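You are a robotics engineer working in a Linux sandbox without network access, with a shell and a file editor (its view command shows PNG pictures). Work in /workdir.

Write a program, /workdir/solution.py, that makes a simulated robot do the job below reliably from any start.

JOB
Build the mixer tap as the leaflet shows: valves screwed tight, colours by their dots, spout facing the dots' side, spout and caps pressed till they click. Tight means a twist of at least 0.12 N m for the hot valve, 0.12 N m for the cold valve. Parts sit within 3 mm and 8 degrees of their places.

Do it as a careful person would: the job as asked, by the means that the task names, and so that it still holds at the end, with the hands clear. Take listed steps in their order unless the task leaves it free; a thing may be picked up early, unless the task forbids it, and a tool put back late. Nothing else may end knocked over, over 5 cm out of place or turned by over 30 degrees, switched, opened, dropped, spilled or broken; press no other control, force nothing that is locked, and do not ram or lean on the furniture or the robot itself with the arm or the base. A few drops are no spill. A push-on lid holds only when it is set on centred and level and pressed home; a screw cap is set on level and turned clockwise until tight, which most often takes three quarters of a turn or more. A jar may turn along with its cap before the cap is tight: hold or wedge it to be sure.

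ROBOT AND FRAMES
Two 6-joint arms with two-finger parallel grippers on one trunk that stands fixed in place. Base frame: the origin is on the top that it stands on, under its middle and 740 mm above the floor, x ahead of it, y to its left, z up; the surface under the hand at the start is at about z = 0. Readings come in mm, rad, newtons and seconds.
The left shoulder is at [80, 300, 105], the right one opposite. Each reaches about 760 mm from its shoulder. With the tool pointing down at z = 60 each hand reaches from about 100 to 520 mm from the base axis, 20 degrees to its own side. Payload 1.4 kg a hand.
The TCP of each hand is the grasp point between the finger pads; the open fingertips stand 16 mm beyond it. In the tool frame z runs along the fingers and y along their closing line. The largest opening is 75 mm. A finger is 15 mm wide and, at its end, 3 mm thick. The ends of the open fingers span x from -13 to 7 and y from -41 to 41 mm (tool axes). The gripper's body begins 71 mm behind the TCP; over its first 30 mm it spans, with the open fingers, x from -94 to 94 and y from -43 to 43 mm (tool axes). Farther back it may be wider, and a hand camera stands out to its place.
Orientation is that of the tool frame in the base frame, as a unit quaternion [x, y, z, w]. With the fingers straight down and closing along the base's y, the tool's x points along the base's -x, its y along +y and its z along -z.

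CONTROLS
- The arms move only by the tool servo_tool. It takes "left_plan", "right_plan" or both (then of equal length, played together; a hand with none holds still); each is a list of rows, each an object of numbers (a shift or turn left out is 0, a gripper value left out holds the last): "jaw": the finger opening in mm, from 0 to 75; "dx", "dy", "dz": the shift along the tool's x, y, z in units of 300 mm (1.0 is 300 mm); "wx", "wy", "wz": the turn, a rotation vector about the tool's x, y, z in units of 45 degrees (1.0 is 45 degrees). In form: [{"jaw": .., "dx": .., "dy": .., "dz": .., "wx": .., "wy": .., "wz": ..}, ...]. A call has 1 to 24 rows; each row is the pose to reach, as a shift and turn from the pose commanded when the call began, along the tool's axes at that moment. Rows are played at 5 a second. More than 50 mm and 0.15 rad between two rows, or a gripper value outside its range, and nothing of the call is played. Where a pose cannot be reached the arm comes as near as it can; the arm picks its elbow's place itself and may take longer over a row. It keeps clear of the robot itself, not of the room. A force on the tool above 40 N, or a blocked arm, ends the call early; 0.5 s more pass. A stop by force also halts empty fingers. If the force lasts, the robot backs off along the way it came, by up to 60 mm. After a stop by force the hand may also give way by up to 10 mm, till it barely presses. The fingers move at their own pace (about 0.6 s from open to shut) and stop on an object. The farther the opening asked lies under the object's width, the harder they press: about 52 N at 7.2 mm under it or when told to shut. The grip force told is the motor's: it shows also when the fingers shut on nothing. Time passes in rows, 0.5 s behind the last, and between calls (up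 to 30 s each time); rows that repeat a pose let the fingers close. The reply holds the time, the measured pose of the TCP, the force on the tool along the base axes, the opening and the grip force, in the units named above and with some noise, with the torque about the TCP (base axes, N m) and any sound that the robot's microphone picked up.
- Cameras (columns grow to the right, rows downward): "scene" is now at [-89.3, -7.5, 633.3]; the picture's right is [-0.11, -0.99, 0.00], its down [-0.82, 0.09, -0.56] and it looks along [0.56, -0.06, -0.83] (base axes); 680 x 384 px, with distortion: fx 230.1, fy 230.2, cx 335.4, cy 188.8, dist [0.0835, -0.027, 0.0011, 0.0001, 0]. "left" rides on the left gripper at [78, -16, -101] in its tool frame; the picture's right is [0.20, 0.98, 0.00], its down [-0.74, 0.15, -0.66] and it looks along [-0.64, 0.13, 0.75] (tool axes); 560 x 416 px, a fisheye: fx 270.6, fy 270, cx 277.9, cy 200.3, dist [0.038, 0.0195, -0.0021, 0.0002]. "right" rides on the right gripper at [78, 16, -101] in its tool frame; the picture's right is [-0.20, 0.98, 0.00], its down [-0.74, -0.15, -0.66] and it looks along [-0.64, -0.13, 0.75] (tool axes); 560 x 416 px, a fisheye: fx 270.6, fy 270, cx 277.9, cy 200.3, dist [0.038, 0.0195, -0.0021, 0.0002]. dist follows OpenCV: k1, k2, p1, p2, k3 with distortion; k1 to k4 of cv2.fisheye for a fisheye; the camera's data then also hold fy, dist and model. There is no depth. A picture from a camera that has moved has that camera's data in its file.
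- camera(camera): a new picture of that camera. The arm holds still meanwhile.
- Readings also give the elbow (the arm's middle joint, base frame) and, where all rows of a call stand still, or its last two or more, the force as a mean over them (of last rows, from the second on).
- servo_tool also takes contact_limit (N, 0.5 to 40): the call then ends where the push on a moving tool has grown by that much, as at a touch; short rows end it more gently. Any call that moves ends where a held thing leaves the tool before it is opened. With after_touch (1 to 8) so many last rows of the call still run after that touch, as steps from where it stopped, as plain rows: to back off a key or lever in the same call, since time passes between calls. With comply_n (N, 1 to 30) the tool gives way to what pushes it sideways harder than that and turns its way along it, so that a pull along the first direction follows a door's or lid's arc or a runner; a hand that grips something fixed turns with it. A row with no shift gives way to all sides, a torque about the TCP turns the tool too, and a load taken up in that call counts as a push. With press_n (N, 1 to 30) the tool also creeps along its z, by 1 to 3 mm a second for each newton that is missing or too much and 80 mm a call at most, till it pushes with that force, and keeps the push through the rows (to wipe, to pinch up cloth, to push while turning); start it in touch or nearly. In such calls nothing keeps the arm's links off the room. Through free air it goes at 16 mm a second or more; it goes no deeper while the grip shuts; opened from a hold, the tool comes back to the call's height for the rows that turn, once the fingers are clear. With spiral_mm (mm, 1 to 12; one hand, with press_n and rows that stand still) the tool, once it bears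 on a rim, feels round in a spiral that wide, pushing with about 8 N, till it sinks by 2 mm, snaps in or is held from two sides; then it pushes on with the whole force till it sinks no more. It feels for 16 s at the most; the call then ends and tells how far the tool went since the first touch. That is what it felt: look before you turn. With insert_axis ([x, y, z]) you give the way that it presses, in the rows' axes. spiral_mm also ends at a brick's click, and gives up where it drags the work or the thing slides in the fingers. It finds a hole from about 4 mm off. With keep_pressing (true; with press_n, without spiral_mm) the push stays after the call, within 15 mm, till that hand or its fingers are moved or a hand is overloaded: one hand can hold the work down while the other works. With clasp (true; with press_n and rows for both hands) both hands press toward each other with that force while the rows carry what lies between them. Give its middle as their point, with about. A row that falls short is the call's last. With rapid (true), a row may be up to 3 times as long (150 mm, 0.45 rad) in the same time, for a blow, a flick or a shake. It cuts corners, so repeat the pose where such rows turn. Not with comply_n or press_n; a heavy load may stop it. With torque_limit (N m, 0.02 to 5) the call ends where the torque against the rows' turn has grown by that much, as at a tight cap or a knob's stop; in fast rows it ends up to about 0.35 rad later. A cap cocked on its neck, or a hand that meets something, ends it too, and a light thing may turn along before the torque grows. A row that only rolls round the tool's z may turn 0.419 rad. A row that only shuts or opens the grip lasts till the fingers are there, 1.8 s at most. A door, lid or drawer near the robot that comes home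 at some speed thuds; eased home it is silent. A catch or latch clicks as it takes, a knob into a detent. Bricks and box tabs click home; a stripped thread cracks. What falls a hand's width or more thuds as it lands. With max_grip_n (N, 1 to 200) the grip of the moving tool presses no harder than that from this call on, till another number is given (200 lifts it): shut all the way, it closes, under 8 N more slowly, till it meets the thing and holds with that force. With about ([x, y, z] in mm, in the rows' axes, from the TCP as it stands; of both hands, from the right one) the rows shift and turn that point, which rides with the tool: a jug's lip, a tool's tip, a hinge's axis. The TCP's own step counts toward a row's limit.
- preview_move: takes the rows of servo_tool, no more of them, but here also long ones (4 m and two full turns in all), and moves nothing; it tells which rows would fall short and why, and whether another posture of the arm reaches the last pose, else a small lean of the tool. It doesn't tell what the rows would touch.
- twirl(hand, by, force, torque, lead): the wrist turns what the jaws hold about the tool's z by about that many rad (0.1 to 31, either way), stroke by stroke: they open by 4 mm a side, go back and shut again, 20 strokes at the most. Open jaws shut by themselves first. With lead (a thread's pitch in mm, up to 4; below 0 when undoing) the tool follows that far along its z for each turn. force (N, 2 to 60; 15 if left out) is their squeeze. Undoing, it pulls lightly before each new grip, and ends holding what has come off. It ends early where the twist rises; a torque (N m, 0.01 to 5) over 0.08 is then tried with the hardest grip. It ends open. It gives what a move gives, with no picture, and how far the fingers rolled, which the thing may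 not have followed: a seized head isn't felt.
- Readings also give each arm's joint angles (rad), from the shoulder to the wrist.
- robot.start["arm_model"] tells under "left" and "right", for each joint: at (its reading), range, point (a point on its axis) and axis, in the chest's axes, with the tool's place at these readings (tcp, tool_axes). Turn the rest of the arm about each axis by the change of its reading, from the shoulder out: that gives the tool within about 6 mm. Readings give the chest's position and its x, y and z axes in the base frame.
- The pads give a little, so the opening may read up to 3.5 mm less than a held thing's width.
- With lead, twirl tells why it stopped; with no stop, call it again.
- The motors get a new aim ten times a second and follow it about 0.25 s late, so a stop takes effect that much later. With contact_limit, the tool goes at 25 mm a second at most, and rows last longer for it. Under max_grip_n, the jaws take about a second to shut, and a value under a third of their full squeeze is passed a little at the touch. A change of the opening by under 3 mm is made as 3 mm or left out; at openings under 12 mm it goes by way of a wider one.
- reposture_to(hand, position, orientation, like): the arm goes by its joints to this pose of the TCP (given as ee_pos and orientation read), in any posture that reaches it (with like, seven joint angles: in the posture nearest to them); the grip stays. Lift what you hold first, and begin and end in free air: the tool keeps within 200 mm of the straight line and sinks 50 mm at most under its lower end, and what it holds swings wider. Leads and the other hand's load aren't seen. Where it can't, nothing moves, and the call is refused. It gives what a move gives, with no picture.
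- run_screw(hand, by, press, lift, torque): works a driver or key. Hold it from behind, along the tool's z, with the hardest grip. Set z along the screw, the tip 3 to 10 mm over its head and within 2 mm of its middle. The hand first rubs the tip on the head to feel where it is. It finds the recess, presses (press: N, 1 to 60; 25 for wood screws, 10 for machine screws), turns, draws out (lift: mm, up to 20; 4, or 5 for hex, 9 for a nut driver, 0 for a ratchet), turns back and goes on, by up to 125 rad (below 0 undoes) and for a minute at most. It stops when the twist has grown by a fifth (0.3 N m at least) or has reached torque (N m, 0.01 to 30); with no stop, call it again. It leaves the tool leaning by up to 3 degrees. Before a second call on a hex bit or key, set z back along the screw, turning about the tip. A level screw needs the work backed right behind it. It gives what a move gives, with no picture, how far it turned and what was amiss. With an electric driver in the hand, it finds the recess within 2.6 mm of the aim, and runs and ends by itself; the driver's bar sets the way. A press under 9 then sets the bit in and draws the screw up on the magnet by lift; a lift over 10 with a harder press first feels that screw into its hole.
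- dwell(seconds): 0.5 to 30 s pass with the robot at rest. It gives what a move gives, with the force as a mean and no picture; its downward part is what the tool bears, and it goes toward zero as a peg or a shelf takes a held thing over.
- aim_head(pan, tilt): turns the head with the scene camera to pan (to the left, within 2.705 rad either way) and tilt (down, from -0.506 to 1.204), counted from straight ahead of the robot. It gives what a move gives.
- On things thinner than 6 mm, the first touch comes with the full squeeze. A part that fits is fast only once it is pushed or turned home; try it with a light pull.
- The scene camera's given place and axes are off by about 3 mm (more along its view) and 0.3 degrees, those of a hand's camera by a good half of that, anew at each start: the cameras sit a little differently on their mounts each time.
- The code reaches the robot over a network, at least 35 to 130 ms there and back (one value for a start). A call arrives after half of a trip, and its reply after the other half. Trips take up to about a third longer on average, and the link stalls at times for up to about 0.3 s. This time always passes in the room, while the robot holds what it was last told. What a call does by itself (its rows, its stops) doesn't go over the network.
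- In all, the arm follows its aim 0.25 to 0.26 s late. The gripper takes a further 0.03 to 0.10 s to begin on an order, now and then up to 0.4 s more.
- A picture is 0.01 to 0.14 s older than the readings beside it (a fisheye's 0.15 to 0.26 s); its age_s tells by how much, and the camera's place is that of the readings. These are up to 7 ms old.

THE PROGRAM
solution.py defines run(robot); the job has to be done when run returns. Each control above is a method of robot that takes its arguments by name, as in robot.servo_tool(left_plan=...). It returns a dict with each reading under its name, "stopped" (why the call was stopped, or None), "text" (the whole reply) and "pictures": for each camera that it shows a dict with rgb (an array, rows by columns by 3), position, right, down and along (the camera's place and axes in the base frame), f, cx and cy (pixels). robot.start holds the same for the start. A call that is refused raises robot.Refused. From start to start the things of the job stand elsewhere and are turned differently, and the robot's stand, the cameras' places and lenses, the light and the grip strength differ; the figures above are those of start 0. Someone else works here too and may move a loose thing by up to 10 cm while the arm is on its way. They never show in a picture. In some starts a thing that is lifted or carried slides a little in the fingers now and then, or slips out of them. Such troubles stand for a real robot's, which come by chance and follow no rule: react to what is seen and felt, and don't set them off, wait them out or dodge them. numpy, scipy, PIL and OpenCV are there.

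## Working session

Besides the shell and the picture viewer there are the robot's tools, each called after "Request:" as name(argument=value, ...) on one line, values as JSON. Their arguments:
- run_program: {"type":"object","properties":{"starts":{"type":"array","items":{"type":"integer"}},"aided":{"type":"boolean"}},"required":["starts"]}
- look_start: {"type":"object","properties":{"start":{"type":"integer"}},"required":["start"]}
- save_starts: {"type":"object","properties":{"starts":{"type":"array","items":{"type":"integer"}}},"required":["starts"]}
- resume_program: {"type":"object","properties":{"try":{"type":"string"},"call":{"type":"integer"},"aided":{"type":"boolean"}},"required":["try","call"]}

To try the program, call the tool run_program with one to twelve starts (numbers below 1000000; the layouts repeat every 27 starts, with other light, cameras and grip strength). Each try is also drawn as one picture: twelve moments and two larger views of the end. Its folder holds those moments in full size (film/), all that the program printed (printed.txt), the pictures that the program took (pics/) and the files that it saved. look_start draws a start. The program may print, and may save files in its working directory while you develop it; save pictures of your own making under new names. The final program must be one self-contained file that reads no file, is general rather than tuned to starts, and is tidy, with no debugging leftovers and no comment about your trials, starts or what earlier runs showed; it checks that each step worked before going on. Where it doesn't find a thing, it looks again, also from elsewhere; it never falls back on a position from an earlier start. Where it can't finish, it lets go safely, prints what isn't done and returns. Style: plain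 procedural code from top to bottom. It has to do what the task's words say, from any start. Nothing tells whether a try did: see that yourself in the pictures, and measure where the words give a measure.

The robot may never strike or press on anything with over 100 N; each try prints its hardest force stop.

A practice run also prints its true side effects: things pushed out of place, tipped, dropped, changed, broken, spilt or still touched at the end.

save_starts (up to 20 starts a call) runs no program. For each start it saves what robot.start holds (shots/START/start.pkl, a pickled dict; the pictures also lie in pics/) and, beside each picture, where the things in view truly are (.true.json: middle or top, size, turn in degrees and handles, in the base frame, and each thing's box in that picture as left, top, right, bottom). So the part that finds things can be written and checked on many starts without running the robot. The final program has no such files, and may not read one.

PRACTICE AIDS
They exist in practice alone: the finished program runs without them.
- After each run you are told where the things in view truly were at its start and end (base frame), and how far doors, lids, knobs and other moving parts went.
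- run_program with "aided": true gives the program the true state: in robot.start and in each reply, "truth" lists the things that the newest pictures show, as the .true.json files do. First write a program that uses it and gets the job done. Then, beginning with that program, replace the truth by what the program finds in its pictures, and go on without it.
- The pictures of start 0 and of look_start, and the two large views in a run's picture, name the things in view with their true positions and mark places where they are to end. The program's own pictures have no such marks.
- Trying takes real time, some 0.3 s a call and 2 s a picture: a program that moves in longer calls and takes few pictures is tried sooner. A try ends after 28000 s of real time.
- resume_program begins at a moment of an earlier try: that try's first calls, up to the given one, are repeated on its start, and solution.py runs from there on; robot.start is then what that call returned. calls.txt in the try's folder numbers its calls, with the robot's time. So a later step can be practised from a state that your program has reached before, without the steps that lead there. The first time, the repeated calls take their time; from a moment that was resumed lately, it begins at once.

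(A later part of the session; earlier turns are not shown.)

```bash
cd /workdir && ls && ls src runs && wc -l src/* && cat src/a_kin.py src/b_space.py
```

```text
T22.pkl
cam.py
dbg.py
dev.py
dev2.py
dev3.py
e1.py
e10.py
e11.py
e2.py
e3.py
e4.py
e5.py
e6.py
e7.py
e8.py
e9.py
fit12.pkl
fit22.pkl
fit25.pkl
fit8.pkl
kin.py
last.py
lib0.py
mont.py
off.py
p1.py
p2.py
p3.py
p4.py
p5.py
p6.py
pics
plan0.py
runs
shots
solution.py
src
start0
t1.py
t10.py
t11.py
t12.py
t13.py
t2.py
t3.py
t4.py
t5.py
t6.py
t7.py
t8.py
t9.py
v
vdev.py
vis.py
runs:
002_start1
004_start0
005_start0
006_start0
007_start0
008_start22
009_start22
010_start22
011_start22
012_start22
013_start22
014_start22
015_start22
016_start22
017_start22
018_start22
019_start22
020_start12
020_start22
020_start25
020_start8
021_start22
022_start12
022_start8
023_start0
023_start11
023_start12
023_start16
023_start19
023_start23
023_start24
023_start4
023_start8
024_start22

src:
a_kin.py
b_space.py
c_plan.py
d_move.py
e_picture.py
f_search.py
g_outline.py
h_survey.py
i_calibrate.py
  166 src/a_kin.py
  212 src/b_space.py
  167 src/c_plan.py
  112 src/d_move.py
  147 src/e_picture.py
  113 src/f_search.py
  172 src/g_outline.py
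   48 src/h_survey.py
  113 src/i_calibrate.py
 1250 total
"""Builds the mixer tap: valves, covers, cross handles, caps, spout. Lengths in mm, angles in rad."""
import cv2
import numpy as np
from scipy.optimize import least_squares
from scipy.spatial.transform import Rotation

UP = np.array([0.0, 0.0, 1.0])
FLAT = np.array([1.0, 1.0, 0.0])
SIDE = {"left": 1.0, "right": -1.0}
OTHER = {"left": "right", "right": "left"}

# Per hand: calibration, commanded pose, camera mount, the part it holds and postures it could not get to.
ARM = {hand: dict(fix=np.zeros(15), calibrated=False, aim=None, mount=None, held=None, barred=[]) for hand in SIDE}
# The robot, its newest readings, and what is known of the table.
NOW = {}
WORLD = dict(board=None, board_guess=None, edges=None, fixtures={}, parts=[], spots=[], board_views=[])


# ------------------------------------------------------------------ geometry

def unit(v):
    v = np.asarray(v, float)
    return v / (np.linalg.norm(v, axis=-1, keepdims=True) + 1e-12)


def length(v):
    return np.linalg.norm(v, axis=-1)


def rot(axis, angle):
    """Rotation matrices about a coordinate axis."""
    angle = np.asarray(angle, float)
    i, j = (axis + 1) % 3, (axis + 2) % 3
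    R = np.zeros(angle.shape + (3, 3))
    R[..., axis, axis] = 1
    R[..., i, i] = R[..., j, j] = np.cos(angle)
    R[..., j, i] = np.sin(angle)
    R[..., i, j] = -np.sin(angle)
    return R


def turn(vector):
    return Rotation.from_rotvec(vector).as_matrix()


def turn_vector(R):
    return Rotation.from_matrix(R).as_rotvec()


def turn_onto(a, b):
    """The shortest rotation that takes direction a onto direction b."""
    axis = np.cross(unit(a), unit(b))
    return turn(unit(axis + 1e-9) * np.arctan2(length(axis), unit(a) @ unit(b)))


def yaw_of(R):
    return np.arctan2(R[1, 0] - R[0, 1], R[0, 0] + R[1, 1])


def tilt_of(R):
    return np.arccos(np.clip(R[2, 2], -1, 1))


def tool_axes(yaw, pitch):
    """Fingers down, then leaned toward the heading yaw by pitch; they close across that heading."""
    return rot(2, yaw) @ rot(1, -np.asarray(pitch)) @ np.diag([-1.0, 1.0, -1.0])


def chain(a, b):
    """Poses are (position, axes). Returns pose b, given in the frame of pose a, in a's outer frame."""
    return a[0] + (a[1] @ b[0][..., None])[..., 0], a[1] @ b[1]


def inverse(a):
    R = np.swapaxes(a[1], -1, -2)
    return -(R @ a[0][..., None])[..., 0], R


def shifted(pose, shift):
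    return pose[0] + shift, pose[1]


# ------------------------------------------------------------------ arm kinematics

UPPER, FORE, FORE_BEND, WRIST, HAND, CRANK = 264.0, 252.24, 0.2402, 73.9, 166.4, 43.8
JOINT_LOW = np.array([-2.583, -1.536, 0.035, -1.536, 0.035, -2.059])
JOINT_HIGH = np.array([3.019, 2.059, 3.054, 1.536, 3.107, 2.059])
HOME = np.array([0.0, 0.43, 1.27, np.pi - 1.7, np.pi / 2, 0.0])


def arm_foot(hand):
    return np.array([60.0, 300.0 * SIDE[hand], 0.0])


def forward(hand, q):
    """The tool pose as the motors read it, and the points along the arm."""
    s = SIDE[hand]
    swing = rot(2, -s * q[..., 0])
    shoulder = arm_foot(hand) + 105 * UP + 20 * swing[..., 0]
    elbow = shoulder + UPPER * (swing @ rot(1, q[..., 1]))[..., 2]
    wrist = elbow + FORE * (swing @ rot(1, q[..., 1] + q[..., 2] - FORE_BEND))[..., 2]
    link = swing @ rot(1, q[..., 1] + q[..., 2] + q[..., 3])
    knuckle = wrist + WRIST * link[..., 2]
    R = link @ rot(0, -s * (q[..., 4] - np.pi / 2)) @ rot(2, -s * q[..., 5])
    return (knuckle + HAND * R[..., 2] + CRANK * R[..., 0], R), (shoulder, elbow, wrist, knuckle, link)


def backward(hand, pose):
    """Joint angles for a pose, and how far the elbow is from being stretched out."""
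    s = SIDE[hand]
    p, R = pose
    c = p - HAND * R[..., 2] - CRANK * R[..., 0] - arm_foot(hand) - 105 * UP
    swing = np.arctan2(c[..., 1], c[..., 0])
    M = rot(2, -swing) @ R
    pitch = np.arctan2(M[..., 0, 2], M[..., 2, 2]) % (2 * np.pi)
    out = np.hypot(c[..., 0], c[..., 1]) - 20 - WRIST * np.sin(pitch)
    high = c[..., 2] - WRIST * np.cos(pitch)
    cosine = (out ** 2 + high ** 2 - UPPER ** 2 - FORE ** 2) / (2 * UPPER * FORE)
    bend = np.arccos(np.clip(cosine, -1, 1))
    lift = np.arctan2(out, high) - np.arctan2(FORE * np.sin(bend), UPPER + FORE * np.cos(bend))
    q = [-s * swing, lift, bend + FORE_BEND, pitch - lift - bend - FORE_BEND,
         np.pi / 2 + s * np.arcsin(np.clip(M[..., 1, 2], -1, 1)), -s * np.arctan2(M[..., 1, 0], M[..., 1, 1])]
    return np.stack(q, -1), np.where(cosine > 1, 1 - cosine, bend / 2) - 0.04


def true_pose(hand, q, fix=None):
    """Where the tool really is at these joint readings. fix: joint offsets, arm shift, camera shift and turn."""
    fix = ARM[hand]["fix"] if fix is None else fix
    return shifted(forward(hand, q + fix[:6])[0], fix[6:9])


def joints_for(hand, pose):
    """Joint readings that put the real tool at a pose, and the room left to the nearest limit."""
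    fix = ARM[hand]["fix"]
    real, slack = backward(hand, shifted(pose, -fix[6:9]))
    q = real - fix[:6]
    return q, np.minimum(joint_room(hand, q), slack)


def joint_room(hand, q):
    real = q + ARM[hand]["fix"][:6]
    room = np.minimum(np.minimum(q, real) - JOINT_LOW, JOINT_HIGH - np.maximum(q, real)).min(-1) - 0.01
    return np.minimum(room, (q[..., 2] - FORE_BEND) / 2 - 0.04)


def true_camera(hand, q, fix=None):
    fix = ARM[hand]["fix"] if fix is None else fix
    return chain(chain(true_pose(hand, q, fix), ARM[hand]["mount"]), (fix[9:12], turn(fix[12:15])))


def read_pose(hand):
    return np.array(NOW[hand + "_ee_pos"], float), Rotation.from_quat(NOW[hand + "_orientation"]).as_matrix()


def joints(hand):
    return backward(hand, read_pose(hand))[0]


def tool_pose(hand):
    return true_pose(hand, joints(hand))


def opening(hand):
    return NOW[hand + "_grip_width"]


# ------------------------------------------------------------------ shapes

# A part's frame has its origin under its foot and z along its axis. The spout's outlet lies toward -y.
# The board's frame has x from the red dot to the blue one, and the dots toward -y.
SOCKET_X = {"hot": -75.0, "cold": 75.0, None: 0.0}
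SOCKET_TOP = 61.0
SEAT_Z = {"valve": 42.0, "cover": 62.0, "handle": 88.5, "cap": 105.5, "spout": 43.0}
STEM_TOP = 112.0
SPOUT_LINE = np.array([[0, 0, 35]] + [[0, 47 * np.cos(a) - 47, 105 + 47 * np.sin(a)] for a in np.linspace(0, np.pi, 7)]
                      + [[0, -94, 75]], float)


def solid(centre, half, R=np.eye(3), radius=0.0):
    """A box, grown by a radius across its z: also an upright cylinder."""
    return np.asarray(centre, float), np.asarray(half, float), R, float(radius)


def rod(a, b, radius):
    a, b = np.asarray(a, float), np.asarray(b, float)
    return solid((a + b) / 2, [0, 0, length(b - a) / 2], turn_onto(UP, b - a), radius)


def column(low, high, radius, x=0.0, y=0.0):
    return solid([x, y, (low + high) / 2], [0, 0, (high - low) / 2], radius=radius)


def moved(solids, pose):
    return [(pose[0] + pose[1] @ c, half, pose[1] @ R, radius) for c, half, R, radius in solids]


def solid_distance(shape, P):
    centre, half, R, radius = shape
    q = np.abs((P - centre) @ R) - half
    x, y, z = q[..., 0], q[..., 1], q[..., 2]
    across = np.hypot(np.maximum(x, 0), np.maximum(y, 0)) + np.minimum(np.maximum(x, y), 0) - radius
    return np.hypot(np.maximum(across, 0), np.maximum(z, 0)) + np.minimum(np.maximum(across, z), 0)


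SOLIDS = {
    "valve": [column(0, 19, 9), column(19, 34, 12), column(34, 46, 6.5), column(46, 70, 4)],
    "cover": [column(0, 18, 18.5), column(18, 26, 14)],
    "handle": [column(0, 17, 11), rod([-29, 0, 8.5], [29, 0, 8.5], 6), rod([0, -29, 8.5], [0, 29, 8.5], 6)],
    "cap": [column(0, 12.5, 9.5)],
    "spout": [column(0, 18, 10), column(18, 35, 16)] + [rod(a, b, 10) for a, b in zip(SPOUT_LINE, SPOUT_LINE[1:])],
    "board": [solid([0, 0, 7.5], [134.5, 54.4, 7.5]), solid([0, 0, 25.5], [100, 26, 10.5])]
             + [column(30, SOCKET_TOP, 19, x) for x in SOCKET_X.values()],
    "block": [solid([0, 0, 13], [70, 27.5, 13])],
    "stand": [solid([0, 0, 13], [30, 30, 13]), solid([0, -68, 3.5], [20, 42, 3.5]), column(0, 82, 8, 0, -94)],
    "leaflet": [solid([0, -24, 130], [210, 10, 150], rot(0, -0.468)), solid([0, 25, 50], [210, 72, 50]),
                solid([0, 35, 160], [210, 42, 70])],
    "wall": [solid([0, 300, 400], [2000, 300, 600])],
}
# Balls (x, y, z, radius) that fill a part while it is carried.
BALLS = {
    "valve": np.array([[0, 0, z, r] for z, r in ((6, 9), (14, 9), (26, 12), (40, 7), (52, 5), (65, 5))], float),
    "cover": np.array([[x, y, 11, 11] for x, y in ((8, 0), (-8, 0), (0, 8), (0, -8))] + [[0, 0, 14, 13]], float),
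    "handle": np.array([[x, y, 8.5, 8] for x, y in ((0, 0), (22, 0), (-22, 0), (0, 22), (0, -22))], float),
    "cap": np.array([[x, y, 6, 6] for x, y in ((4, 0), (-4, 0), (0, 4), (0, -4))], float),
    "spout": np.array([[0, 0, 9, 10], [0, 0, 26, 16], [0, 0, 55, 11], [0, 0, 80, 11], [0, -94, 85, 12]]
                      + [[*p, 12] for p in SPOUT_LINE[1:-1]], float),
}
POST = [column(0, 35, 50), column(0, 110, 38), rod([-3, 0, 100], [-180, 0, 640], 22)]
FINGER = np.array([(x, r, z, r) for z, r, back, count in (
    (14.5, 1.5, -11, 4), (9, 2, -18, 5), (2, 2.5, -25, 5), (-6, 3.5, -33, 5), (-15, 5, -42, 4), (-26, 7, -54, 4),
    (-38, 10, -74, 4), (-52, 14, -99, 4)) for x in np.linspace(5 - r, back + r, count)])
ARM_RADII = np.array([39.0] * 5 + [37.0] * 5 + [45.0, 37.0, 37.0, 37.0])


def tool_balls(hand, jaw):
    """Balls that fill the fingers, the gripper's body and the camera, in the tool frame."""
    finger, s = FINGER + [0, jaw / 2, 0, 0], SIDE[hand]
    body = [(x, y, -72, 12) for x in (-90, -65, -37, -9) for y in (-39, -13, 13, 39)]
    body += [(-44, 0, z, 31) for z in (-100, -125, -150, -175)] + [(-86, 0, -95, 18), (85, -17 * s, -105, 18)]
    body += [(85 - d, -17 * s * (1 - d / 130), -105 - 0.15 * d, 7) for d in (22, 36, 50, 64, 78, 92)]
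    return np.vstack([finger, finger * [1, -1, 1, 1], body])


def arm_balls(hand, q):
    fix = ARM[hand]["fix"]
    pose, (shoulder, elbow, wrist, knuckle, link) = forward(hand, q + fix[:6])
    knee = wrist - 245 * (link @ rot(1, -q[..., 3]))[..., 2]
    points = [shoulder + t * (elbow - shoulder) for t in (0.2, 0.4, 0.6, 0.8, 1)]
    points += [knee + t * (wrist - knee) for t in (0, 0.2, 0.4, 0.6, 0.8, 1)]
    points += [wrist + 35 * link[..., 2], knuckle - 55 * link[..., 0], knuckle - 78 * link[..., 0]]
    share = np.linspace(0, 1, len(points))[:, None]
    return shifted(pose, fix[6:9]), np.stack(points, -2) + share * fix[6:9]


def arm_mount(hand):
    return [column(0, 150, 68, *arm_foot(hand)[:2]), solid(arm_foot(hand), [48, 118, 62])]


def arm_solids(hand, q):
    (p, R), A = arm_balls(hand, q)
    tool = [solid([-46, 0, -90], [54, 62, 106]), rod([0, 0, -115], [104, -17 * SIDE[hand], -105], 22)]
    return ([rod(A[0], A[4], 40), rod(A[5], A[10], 42), rod(A[10], A[13], 45)] + moved(tool, (p, R))
            + [solid(a, [0, 0, 40], radius=40) for a in A[[4, 5, 10, 13]]])


def table_solids(*without):
    """The fixtures and every part that is not in a hand, less the parts and fixtures' poses named."""
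    things = [(name.split()[0], pose, pose) for name, pose in WORLD["fixtures"].items()]
    things += [(part["kind"], part["pose"], part) for part in WORLD["parts"] if part["pose"]]
    return [s for kind, pose, thing in things if not any(thing is w for w in without) for s in moved(SOLIDS[kind], pose)]


def obstacles(hand, *without, other=None):
    other = joints(OTHER[hand]) if other is None else other
    return table_solids(*without) + POST + arm_mount(OTHER[hand]) + arm_solids(OTHER[hand], other)


def load_balls(kind, in_hand):
    balls = BALLS[kind].copy()
    balls[:, :3] = in_hand[0] + balls[:, :3] @ in_hand[1].T
    return balls


def clearance(hand, q, jaw, solids, load=None, slack=0.01, on_table=False):
    """The least gap between the arm and all around it. slack widens the tool with distance from the TCP."""
    (p, R), arm = arm_balls(hand, np.atleast_2d(q))
    balls = tool_balls(hand, jaw)
    fingers, count = 2 * len(FINGER), len(balls)
    if load is not None:
        balls = np.vstack([balls, load])
    tool = p[:, None] + balls[:, :3] @ R.transpose(0, 2, 1)
    tool_radii = balls[:, 3] + slack * length(balls[:, :3])
    P, radii = np.concatenate([tool, arm], 1), np.r_[tool_radii, ARM_RADII]
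    gap = P[..., 2] - radii
    if on_table:
        gap[:, :fingers] += 4
    low, high = P.min(1) - 70, P.max(1) + 70
    for shape in solids:
        extent = np.abs(shape[2]) @ (shape[1] + shape[3] * FLAT)
        near = np.nonzero(((low < shape[0] + extent) & (high > shape[0] - extent)).all(1))[0]
        if len(near):
            gap[near] = np.minimum(gap[near], solid_distance(shape, P[near]) - radii)
    gaps = [gap.min(1), (solid_distance(POST[2], arm[:, 10:]) - ARM_RADII[10:] - 25).min(1)]
    gaps += [(solid_distance(shape, tool) - tool_radii).min(1) for shape in arm_mount(hand)]
    rest = np.r_[fingers + 16:len(balls), 0, fingers - 1, fingers:count - 11:3]
    gaps += [(length(tool[:, rest, None] - arm[:, None, :8]) - tool_radii[rest, None] - ARM_RADII[:8]).min((1, 2))]
    return np.min(gaps, 0)


# ------------------------------------------------------------------ paths through free air

LEVERS = np.array([600, 550, 450, 260, 200, 130.0])
RANDOM = np.random.default_rng(1)


def joint_line(a, b):
    count = int(np.ceil(np.abs((b - a) * LEVERS).sum() / 20)) + 1
    return a + np.linspace(0, 1, count + 1)[:, None] * (b - a)


def plan_path(hand, start, goal, jaw, solids, load, margin, slack):
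    """Corners of a joint path that keeps the margin, or near its ends what gap the ends have. Two random trees."""
    ends = np.array([start, goal])
    end_gaps = clearance(hand, ends, jaw, solids, load, slack)

    def free(Q):
        need = np.minimum(margin, (end_gaps - 1.5 + 0.12 * length((Q[:, None] - ends) * LEVERS)).min(1))
        return clearance(hand, Q, jaw, solids, load, slack) >= need

    def joined(a, b):
        Q = joint_line(a, b)
        return free(Q[2::5]).all() and free(Q).all() if len(Q) > 12 else free(Q).all()

    def grow(tree, toward, limit):
        i = np.argmin(length((np.array(tree[0]) - toward) * LEVERS))
        Q = joint_line(tree[0][i], toward)
        good = free(Q[:limit])
        count = len(good) if good.all() else np.argmin(good) - 1
        if count < 2:
            return False, None
        tree[0].append(Q[count - 1])
        tree[1].append(i)
        return count == len(Q), Q[count - 1]

    if joined(start, goal):
        return [start, goal]
    low, high = np.maximum(JOINT_LOW + 0.1, ends.min(0) - 0.9), np.minimum(JOINT_HIGH - 0.1, ends.max(0) + 0.9)
    low[2] = max(low[2], FORE_BEND + 0.2)
    trees = [([start], [-1]), ([goal], [-1])]
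    for step in range(700):
        tree, other = trees[step % 2], trees[1 - step % 2]
        nearby = tree[0][RANDOM.integers(len(tree[0]))] + RANDOM.normal(0, 0.2, 6)
        new = grow(tree, RANDOM.uniform(low, high) if step % 3 else np.clip(nearby, low, high), 25)[1]
        if new is not None and grow(other, new, None)[0]:
            break
    else:
        return None
    halves = []
    for nodes, parents in trees:
        i, half = len(nodes) - 1, []
        while i >= 0:
            half.append(nodes[i])
            i = parents[i]
        halves.append(half)
    path = halves[0][::-1] + halves[1][1:]
    for _ in range(30):
        if len(path) > 2:
            i, j = np.sort(RANDOM.choice(len(path) - 1, 2, replace=False))
            a, b = (path[k] + RANDOM.random() * (path[k + 1] - path[k]) for k in (i, j))
            if joined(a, b):
                path = path[:i + 1] + [a, b] + path[j + 1:]
    corners, i = [start], 0
    while i < len(path) - 1:
        i = next((j for j in range(len(path) - 1, i + 1, -1) if joined(path[i], path[j])), i + 1)
        corners.append(path[i])
    return corners
```

```bash
cd /workdir && cat src/c_plan.py src/d_move.py
```

```text
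# ------------------------------------------------------------------ choosing grasps

PAD = np.array([-3.0, 0.0, 7.0])
BACK_OFF = 45.0
YAWS = np.radians(np.arange(-180, 180, 15.0))
# How far a part is lifted when picked, and where its foot hovers before it goes in.
LIFT = {"valve": 32.0, "cover": 20.0, "handle": 20.0, "cap": 20.0, "spout": 30.0}
ENTRY_Z = {"valve": SOCKET_TOP, "cover": STEM_TOP, "handle": STEM_TOP, "cap": STEM_TOP, "spout": SOCKET_TOP}
HOVER = 7.0
LYING = np.radians(8)
SYMMETRY = {"valve": YAWS, "cover": YAWS, "cap": YAWS, "handle": YAWS[::6], "spout": np.zeros(1)}


def rate(hand, poses, jaw, solids, load=None, on_table=False):
    """A score for each tool pose from the room in its joints and around it; far below zero where it won't do."""
    q, room = joints_for(hand, poses)
    score = np.full(room.shape, -99.0)
    reached = room > 0.012
    for barred in ARM[hand]["barred"]:
        reached &= length((q - barred) * LEVERS) > 45
    if reached.any():
        gap = clearance(hand, q[reached], jaw, solids, load, on_table=on_table)
        merit = 1.5 * np.sqrt(np.minimum(room[reached], 0.25) / 0.25) + 1.5 * np.sqrt(np.clip(gap / 10, 0, 1))
        score[reached] = np.where(gap > 1.0, merit - 3, -99)
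    return score


def backed(poses, distance):
    return poses[0] - distance * poses[1][..., 2], poses[1]


def some(poses, index):
    return poses[0][index], poses[1][index]


def around(points, axes, floor):
    """Tool poses that have these points between the pads, as deep as the fingertips allow above the floor."""
    p = points - axes @ PAD
    lowest = p[..., 2] + np.minimum(-11 * axes[..., 2, 0], 5 * axes[..., 2, 0]) + 16 * axes[..., 2, 2]
    back = np.maximum(floor - lowest, 0) / np.maximum(-axes[..., 2, 2], 0.3)
    return p - back[..., None] * axes[..., 2], axes


def grasp_families(kind, rough):
    """Rows of: turns about the part's axis, height on it, lean, width, opening, skew and how well the grip is liked.

    Rough grasps serve only to shift a part on the table. A skewed one turns a lying valve as the fingers shut."""
    leans = (-25, -15, 0, 10, 20, 30, 38, 44, 47, 50, 53)
    if kind == "valve" and rough:
        return [(YAWS, z, sign * lean, width, jaw + abs(skew) / 3, skew, -abs(lean - 100) / 100 - abs(skew) / 30 - cost)
                for z, width, jaw, cost in ((27.5, 24, 42, 0), (27.5, 24, 32, 0.5), (9, 18, 32, 0.6), (52, 10, 24, 1))
                for lean in (55, 75, 98, 120, 135, 143) for sign in (-1, 1) for skew in (-45, -25, 0, 25, 45)]
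    if kind == "valve":
        return [(YAWS, 27.5, lean, 24, jaw, 0, -min(abs(lean), 60) / 100 - cost) for jaw, cost in ((42, 0), (33, 0.5))
                for lean in (*range(-75, -50, 3), *range(-45, 61, 15), *range(66, 80, 3))]
    if kind == "handle":
        return [(YAWS[first::6], 8.5, lean, width, jaw, 0, -abs(lean - 20) / 50 - cost)
                for first, width, jaw, cost in ((0, 57, 75, 0), (3, 30, 48, 1.2)) for lean in leans]
    if kind == "spout":
        return [([yaw], z, lean, 18, 36, 0, -z / 80 - abs(abs(lean) - 60) / 60)
                for z in (48, 65, 85) for yaw in YAWS for lean in (-90, -75, -60, -45, 30, 45, 60, 75, 90)]
    z, width = (6, 37) if kind == "cover" else (4, 19)
    return [(YAWS, z + high, lean, width, width + spare, 0, -abs(lean - 20) / 50 - high / 8 - (spare < 18) / 2)
            for lean in leans for spare in (18, 10) for high in (0, 8 if kind == "cover" else 3)]


def picks(hand, part, pose, solids, rough=False):
    """The best way to take the part at this pose, for each family of grasps that has one."""
    kind = part["kind"]
    families = grasp_families(kind, rough and tilt_of(pose[1]) > 0.5)
    family = np.concatenate([[i] * len(row[0]) for i, row in enumerate(families)])
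    z, lean, width, jaw, skew, merit = np.array([row[1:] for row in families])[family].T
    points = pose[0] + z[:, None] * pose[1][:, 2]
    gripped = rot(2, np.radians(skew)) @ pose[1]
    axes = gripped @ tool_axes(np.concatenate([row[0] for row in families]), np.radians(lean))
    tools = around(points, axes, pose[0][2] + 22 if kind == "valve" and tilt_of(pose[1]) < 0.5 else 2.0)
    askew = np.abs(axes[:, 2, 1])
    score = np.where((axes[:, 2, 2] < 0.02) & (askew < (0.55 if rough else 0.3)), merit - 2 * askew, -99)
    score[joints_for(hand, shifted(tools, LIFT[kind] * UP))[1] < 0.012] = -99
    solids = solids + moved(SOLIDS[kind], pose)
    for size in set(jaw):
        for distance in (0, BACK_OFF, 18):
            k = np.nonzero((score > -50) & (jaw == size))[0]
            rating = rate(hand, backed(some(tools, k), distance), size, solids, on_table=True)
            score[k] += np.where(rating < -50, -99, rating * (0.6 if distance == 0 else 0.2))
    found = []
    for i in set(family[score > -50]):
        k = np.argmax(np.where(family == i, score, -999))
        in_hand = chain(inverse(some(tools, k)), (points[k] - z[k] * gripped[k, :, 2], gripped[k]))
        found.append(dict(hand=hand, tool=some(tools, k), in_hand=in_hand, width=width[k], jaw=jaw[k], score=score[k]))
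    return sorted(found, key=lambda pick: -pick["score"])


def rate_places(hand, kind, in_hand, width, poses, rise, solids, on_table=False):
    """Scores for setting a held part down at these poses from the height rise, and for letting go there."""
    tools = chain(poses, inverse(in_hand))
    score = rate(hand, shifted(tools, rise * UP), width, solids, load_balls(kind, in_hand))
    for way, share in ((tools, 0.7), (backed(tools, 25), 0.1)):
        k = score > -50
        rating = rate(hand, some(way, k), width + 12, solids, on_table=on_table)
        score[k] += np.where(rating < -50, -99, rating * share)
    return score


def seat_poses(kind, side):
    """All poses of a part at its place on the board. A valve first rests on top of its thread."""
    turns = SYMMETRY[kind]
    return chain(WORLD["board"], (np.tile([SOCKET_X[side], 0, SEAT_Z[kind] + 5 * (kind == "valve")], (len(turns), 1)), rot(2, turns)))


def best_seat(hand, kind, side, in_hand, width, solids):
    seats = seat_poses(kind, side)
    score = rate_places(hand, kind, in_hand, width, seats, ENTRY_Z[kind] + HOVER + 3 - seats[0][0, 2], solids)
    return score.max(), some(seats, score.argmax())


def direct_plan(part, pose, side, rests):
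    """The best pick, with either hand, from which the part can go straight to its seat."""
    best = None
    for hand in SIDE:
        solids = obstacles(hand, part, other=rests[OTHER[hand]])
        for pick in picks(hand, part, pose, solids):
            if best and pick["score"] < best["score"]:
                break
            score, seat = best_seat(hand, part["kind"], side, pick["in_hand"], pick["width"], solids)
            if score > -50 and (not best or score + pick["score"] > best["score"]):
                best = dict(pick, score=score + pick["score"], seat=seat)
    return best


def detour_plan(part, side, rests):
    """A pick and a bare spot of the table from which the part can then go straight to its seat."""
    kind, (foot, axes) = part["kind"], part["pose"]
    middle = np.array([0, 0, 30.0 * (kind == "valve")])
    spots = np.array([spot for spot in WORLD["spots"] if min(
        solid_distance(shape, spot + 10 * UP) for shape in table_solids(part) + POST) > 50])
    if kind == "valve":
        level = tool_axes(np.arctan2(*axes[1::-1, 2]), 0)[:, 0] * -np.cos(LYING) - UP * np.sin(LYING)
        axes, height = turn_onto(axes[:, 2], level) @ axes, 11.7
    else:
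        height = foot[2]
    turned = np.tile(rot(2, YAWS) @ axes, (len(spots), 1, 1))
    poses = np.repeat(spots, len(YAWS), 0) + height * UP - turned @ middle, turned
    handy = {}
    for hand in SIDE:
        heading = -turned[:, :, 2] if kind == "valve" else poses[0] - arm_foot(hand)
        lean = np.radians(45 if kind == "valve" else 20)
        room = joints_for(hand, (poses[0] + 15 * UP, tool_axes(np.arctan2(heading[:, 1], heading[:, 0]), lean)))[1]
        handy[hand] = np.clip(room, 0, 0.25) * 4
    options = []
    for hand in SIDE:
        solids = obstacles(hand, part, other=rests[OTHER[hand]])
        for pick in picks(hand, part, part["pose"], solids, rough=True)[:6:2]:
            k = np.nonzero(np.maximum(*handy.values()) > 0.3)[0]
            score = pick["score"] + rate_places(hand, kind, pick["in_hand"], pick["width"], some(poses, k), 30, solids, True)
            score -= length(poses[0][k] - foot) / 600
            options += [(value, i, pick) for value, i in zip(score, k) if value > -50]
    best = None
    for hand in SIDE:
        options.sort(key=lambda option: -option[0] - handy[hand][option[1]] - RANDOM.random())
        for value, i, pick in options[:30]:
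            onward = direct_plan(part, some(poses, i), side, rests)
            if onward and (not best or value + onward["score"] > best["score"]):
                best = dict(pick, score=value + onward["score"], spot=some(poses, i))
    return best


# ------------------------------------------------------------------ moving

PARK = np.array([0.0, -0.9, 1.7, 1.0, np.pi / 2, 0.0])


def call(name, **arguments):
    reply = getattr(NOW["robot"], name)(**arguments)
    NOW.update(reply)
    return reply


def send(hand, readings, jaw=None, fresh=False, **options):
    """Plays poses given as the motors would read them. True if no row was stopped or fell short.

    In free air a fresh start from the measured pose takes out the droop; in touch the command is followed on."""
    arm = ARM[hand]
    if fresh or arm["aim"] is None:
        arm["aim"] = read_pose(hand)
    for first in range(0, len(readings), 24):
        rows = []
        for pose in readings[first:first + 24]:
            shift, R = chain(inverse(arm["aim"]), pose)
            values = np.r_[shift / 300, turn_vector(R) / (np.pi / 4)]
            rows.append(dict(zip(("dx", "dy", "dz", "wx", "wy", "wz"), values.tolist())))
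            if jaw is not None:
                rows[-1]["jaw"] = float(np.clip(jaw, 0, 75))
        reply = call("servo_tool", **{hand + "_plan": rows}, **options)
        NOW["heard"] = NOW.get("heard", "") + reply["text"]
        if reply["stopped"] or "out of reach" in reply["text"]:
            arm["aim"] = None
            return False
        arm["aim"] = pose
    return True


def as_read(hand, pose):
    return forward(hand, joints_for(hand, pose)[0])[0]


def between(a, b, step, hold):
    """Poses on the straight way from a to b, with b repeated."""
    vector = turn_vector(a[1].T @ b[1])
    count = int(max(length(b[0] - a[0]) / step, length(vector) / 0.1)) + 1
    shares = np.r_[np.arange(1, count + 1) / count, np.ones(hold)]
    return [(a[0] + t * (b[0] - a[0]), a[1] @ turn(t * vector)) for t in shares]


def slide(hand, pose, step=12.0, hold=2, jaw=None, fresh=False, **options):
    """Takes the real tool to a pose in a straight line."""
    start = read_pose(hand) if fresh or ARM[hand]["aim"] is None else ARM[hand]["aim"]
    return send(hand, between(start, as_read(hand, pose), step, hold), jaw, fresh, **options)


def settle(hand, pose, within=0.5):
    """Moves to a near pose in free air, and again while the soft joints leave the tool off it."""
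    for _ in range(3):
        if not slide(hand, pose, fresh=True):
            return False
        if length(tool_pose(hand)[0] - pose[0]) < within:
            break
    return True


def follow(hand, corners, jaw=None):
    readings = []
    for a, b in zip(corners, corners[1:]):
        for count in range(1, 400):
            P, R = forward(hand, a + np.linspace(0, 1, count + 1)[:, None] * (b - a))[0]
            if length(np.diff(P, axis=0)).max() < 32 and length(turn_vector(R[:-1].transpose(0, 2, 1) @ R[1:])).max() < 0.11:
                break
        readings += list(zip(P[1:], R[1:])) + [(P[-1], R[-1])]
    return send(hand, readings + readings[-1:], jaw, fresh=True)


def travel(hand, goal, jaw=None):
    """Takes the arm to these joint readings by a way that is clear of everything. False if it didn't get there."""
    arm = ARM[hand]
    held = arm["held"]
    load = held and load_balls(held["kind"], held["in_hand"])
    margin, slack = (20, 0.02) if arm["calibrated"] else (35, 0.08)
    for share in (1, 1, 0.5):
        start = joints(hand)
        path = plan_path(hand, start, goal, max(jaw or 0, opening(hand)), obstacles(hand), load, margin * share, slack)
        if path and follow(hand, path, jaw):
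            return True
        if path and NOW["stopped"] and "out of reach" not in NOW["text"]:
            return False
    arm["barred"].append(goal)
    return False


def reach(hand, pose, jaw=None):
    q, room = joints_for(hand, pose)
    return room > 0 and travel(hand, q, jaw)


def set_jaw(hand, jaw, force=200):
    call("servo_tool", **{hand + "_plan": [{"jaw": float(np.clip(jaw, 0, 75))}] * 3}, max_grip_n=force)
    return opening(hand)


def park(hand):
    return length((joints(hand) - PARK) * LEVERS) < 40 or travel(hand, PARK)


def raise_arm(hand):
    """Swings the arm up and back from where it starts: this needs no knowledge of the table."""
    start = joints(hand)
    lifted = np.r_[start[0], start[1] - 0.7, start[2:]]
    follow(hand, [start, lifted, np.r_[start[0], PARK[1:]], PARK])
```

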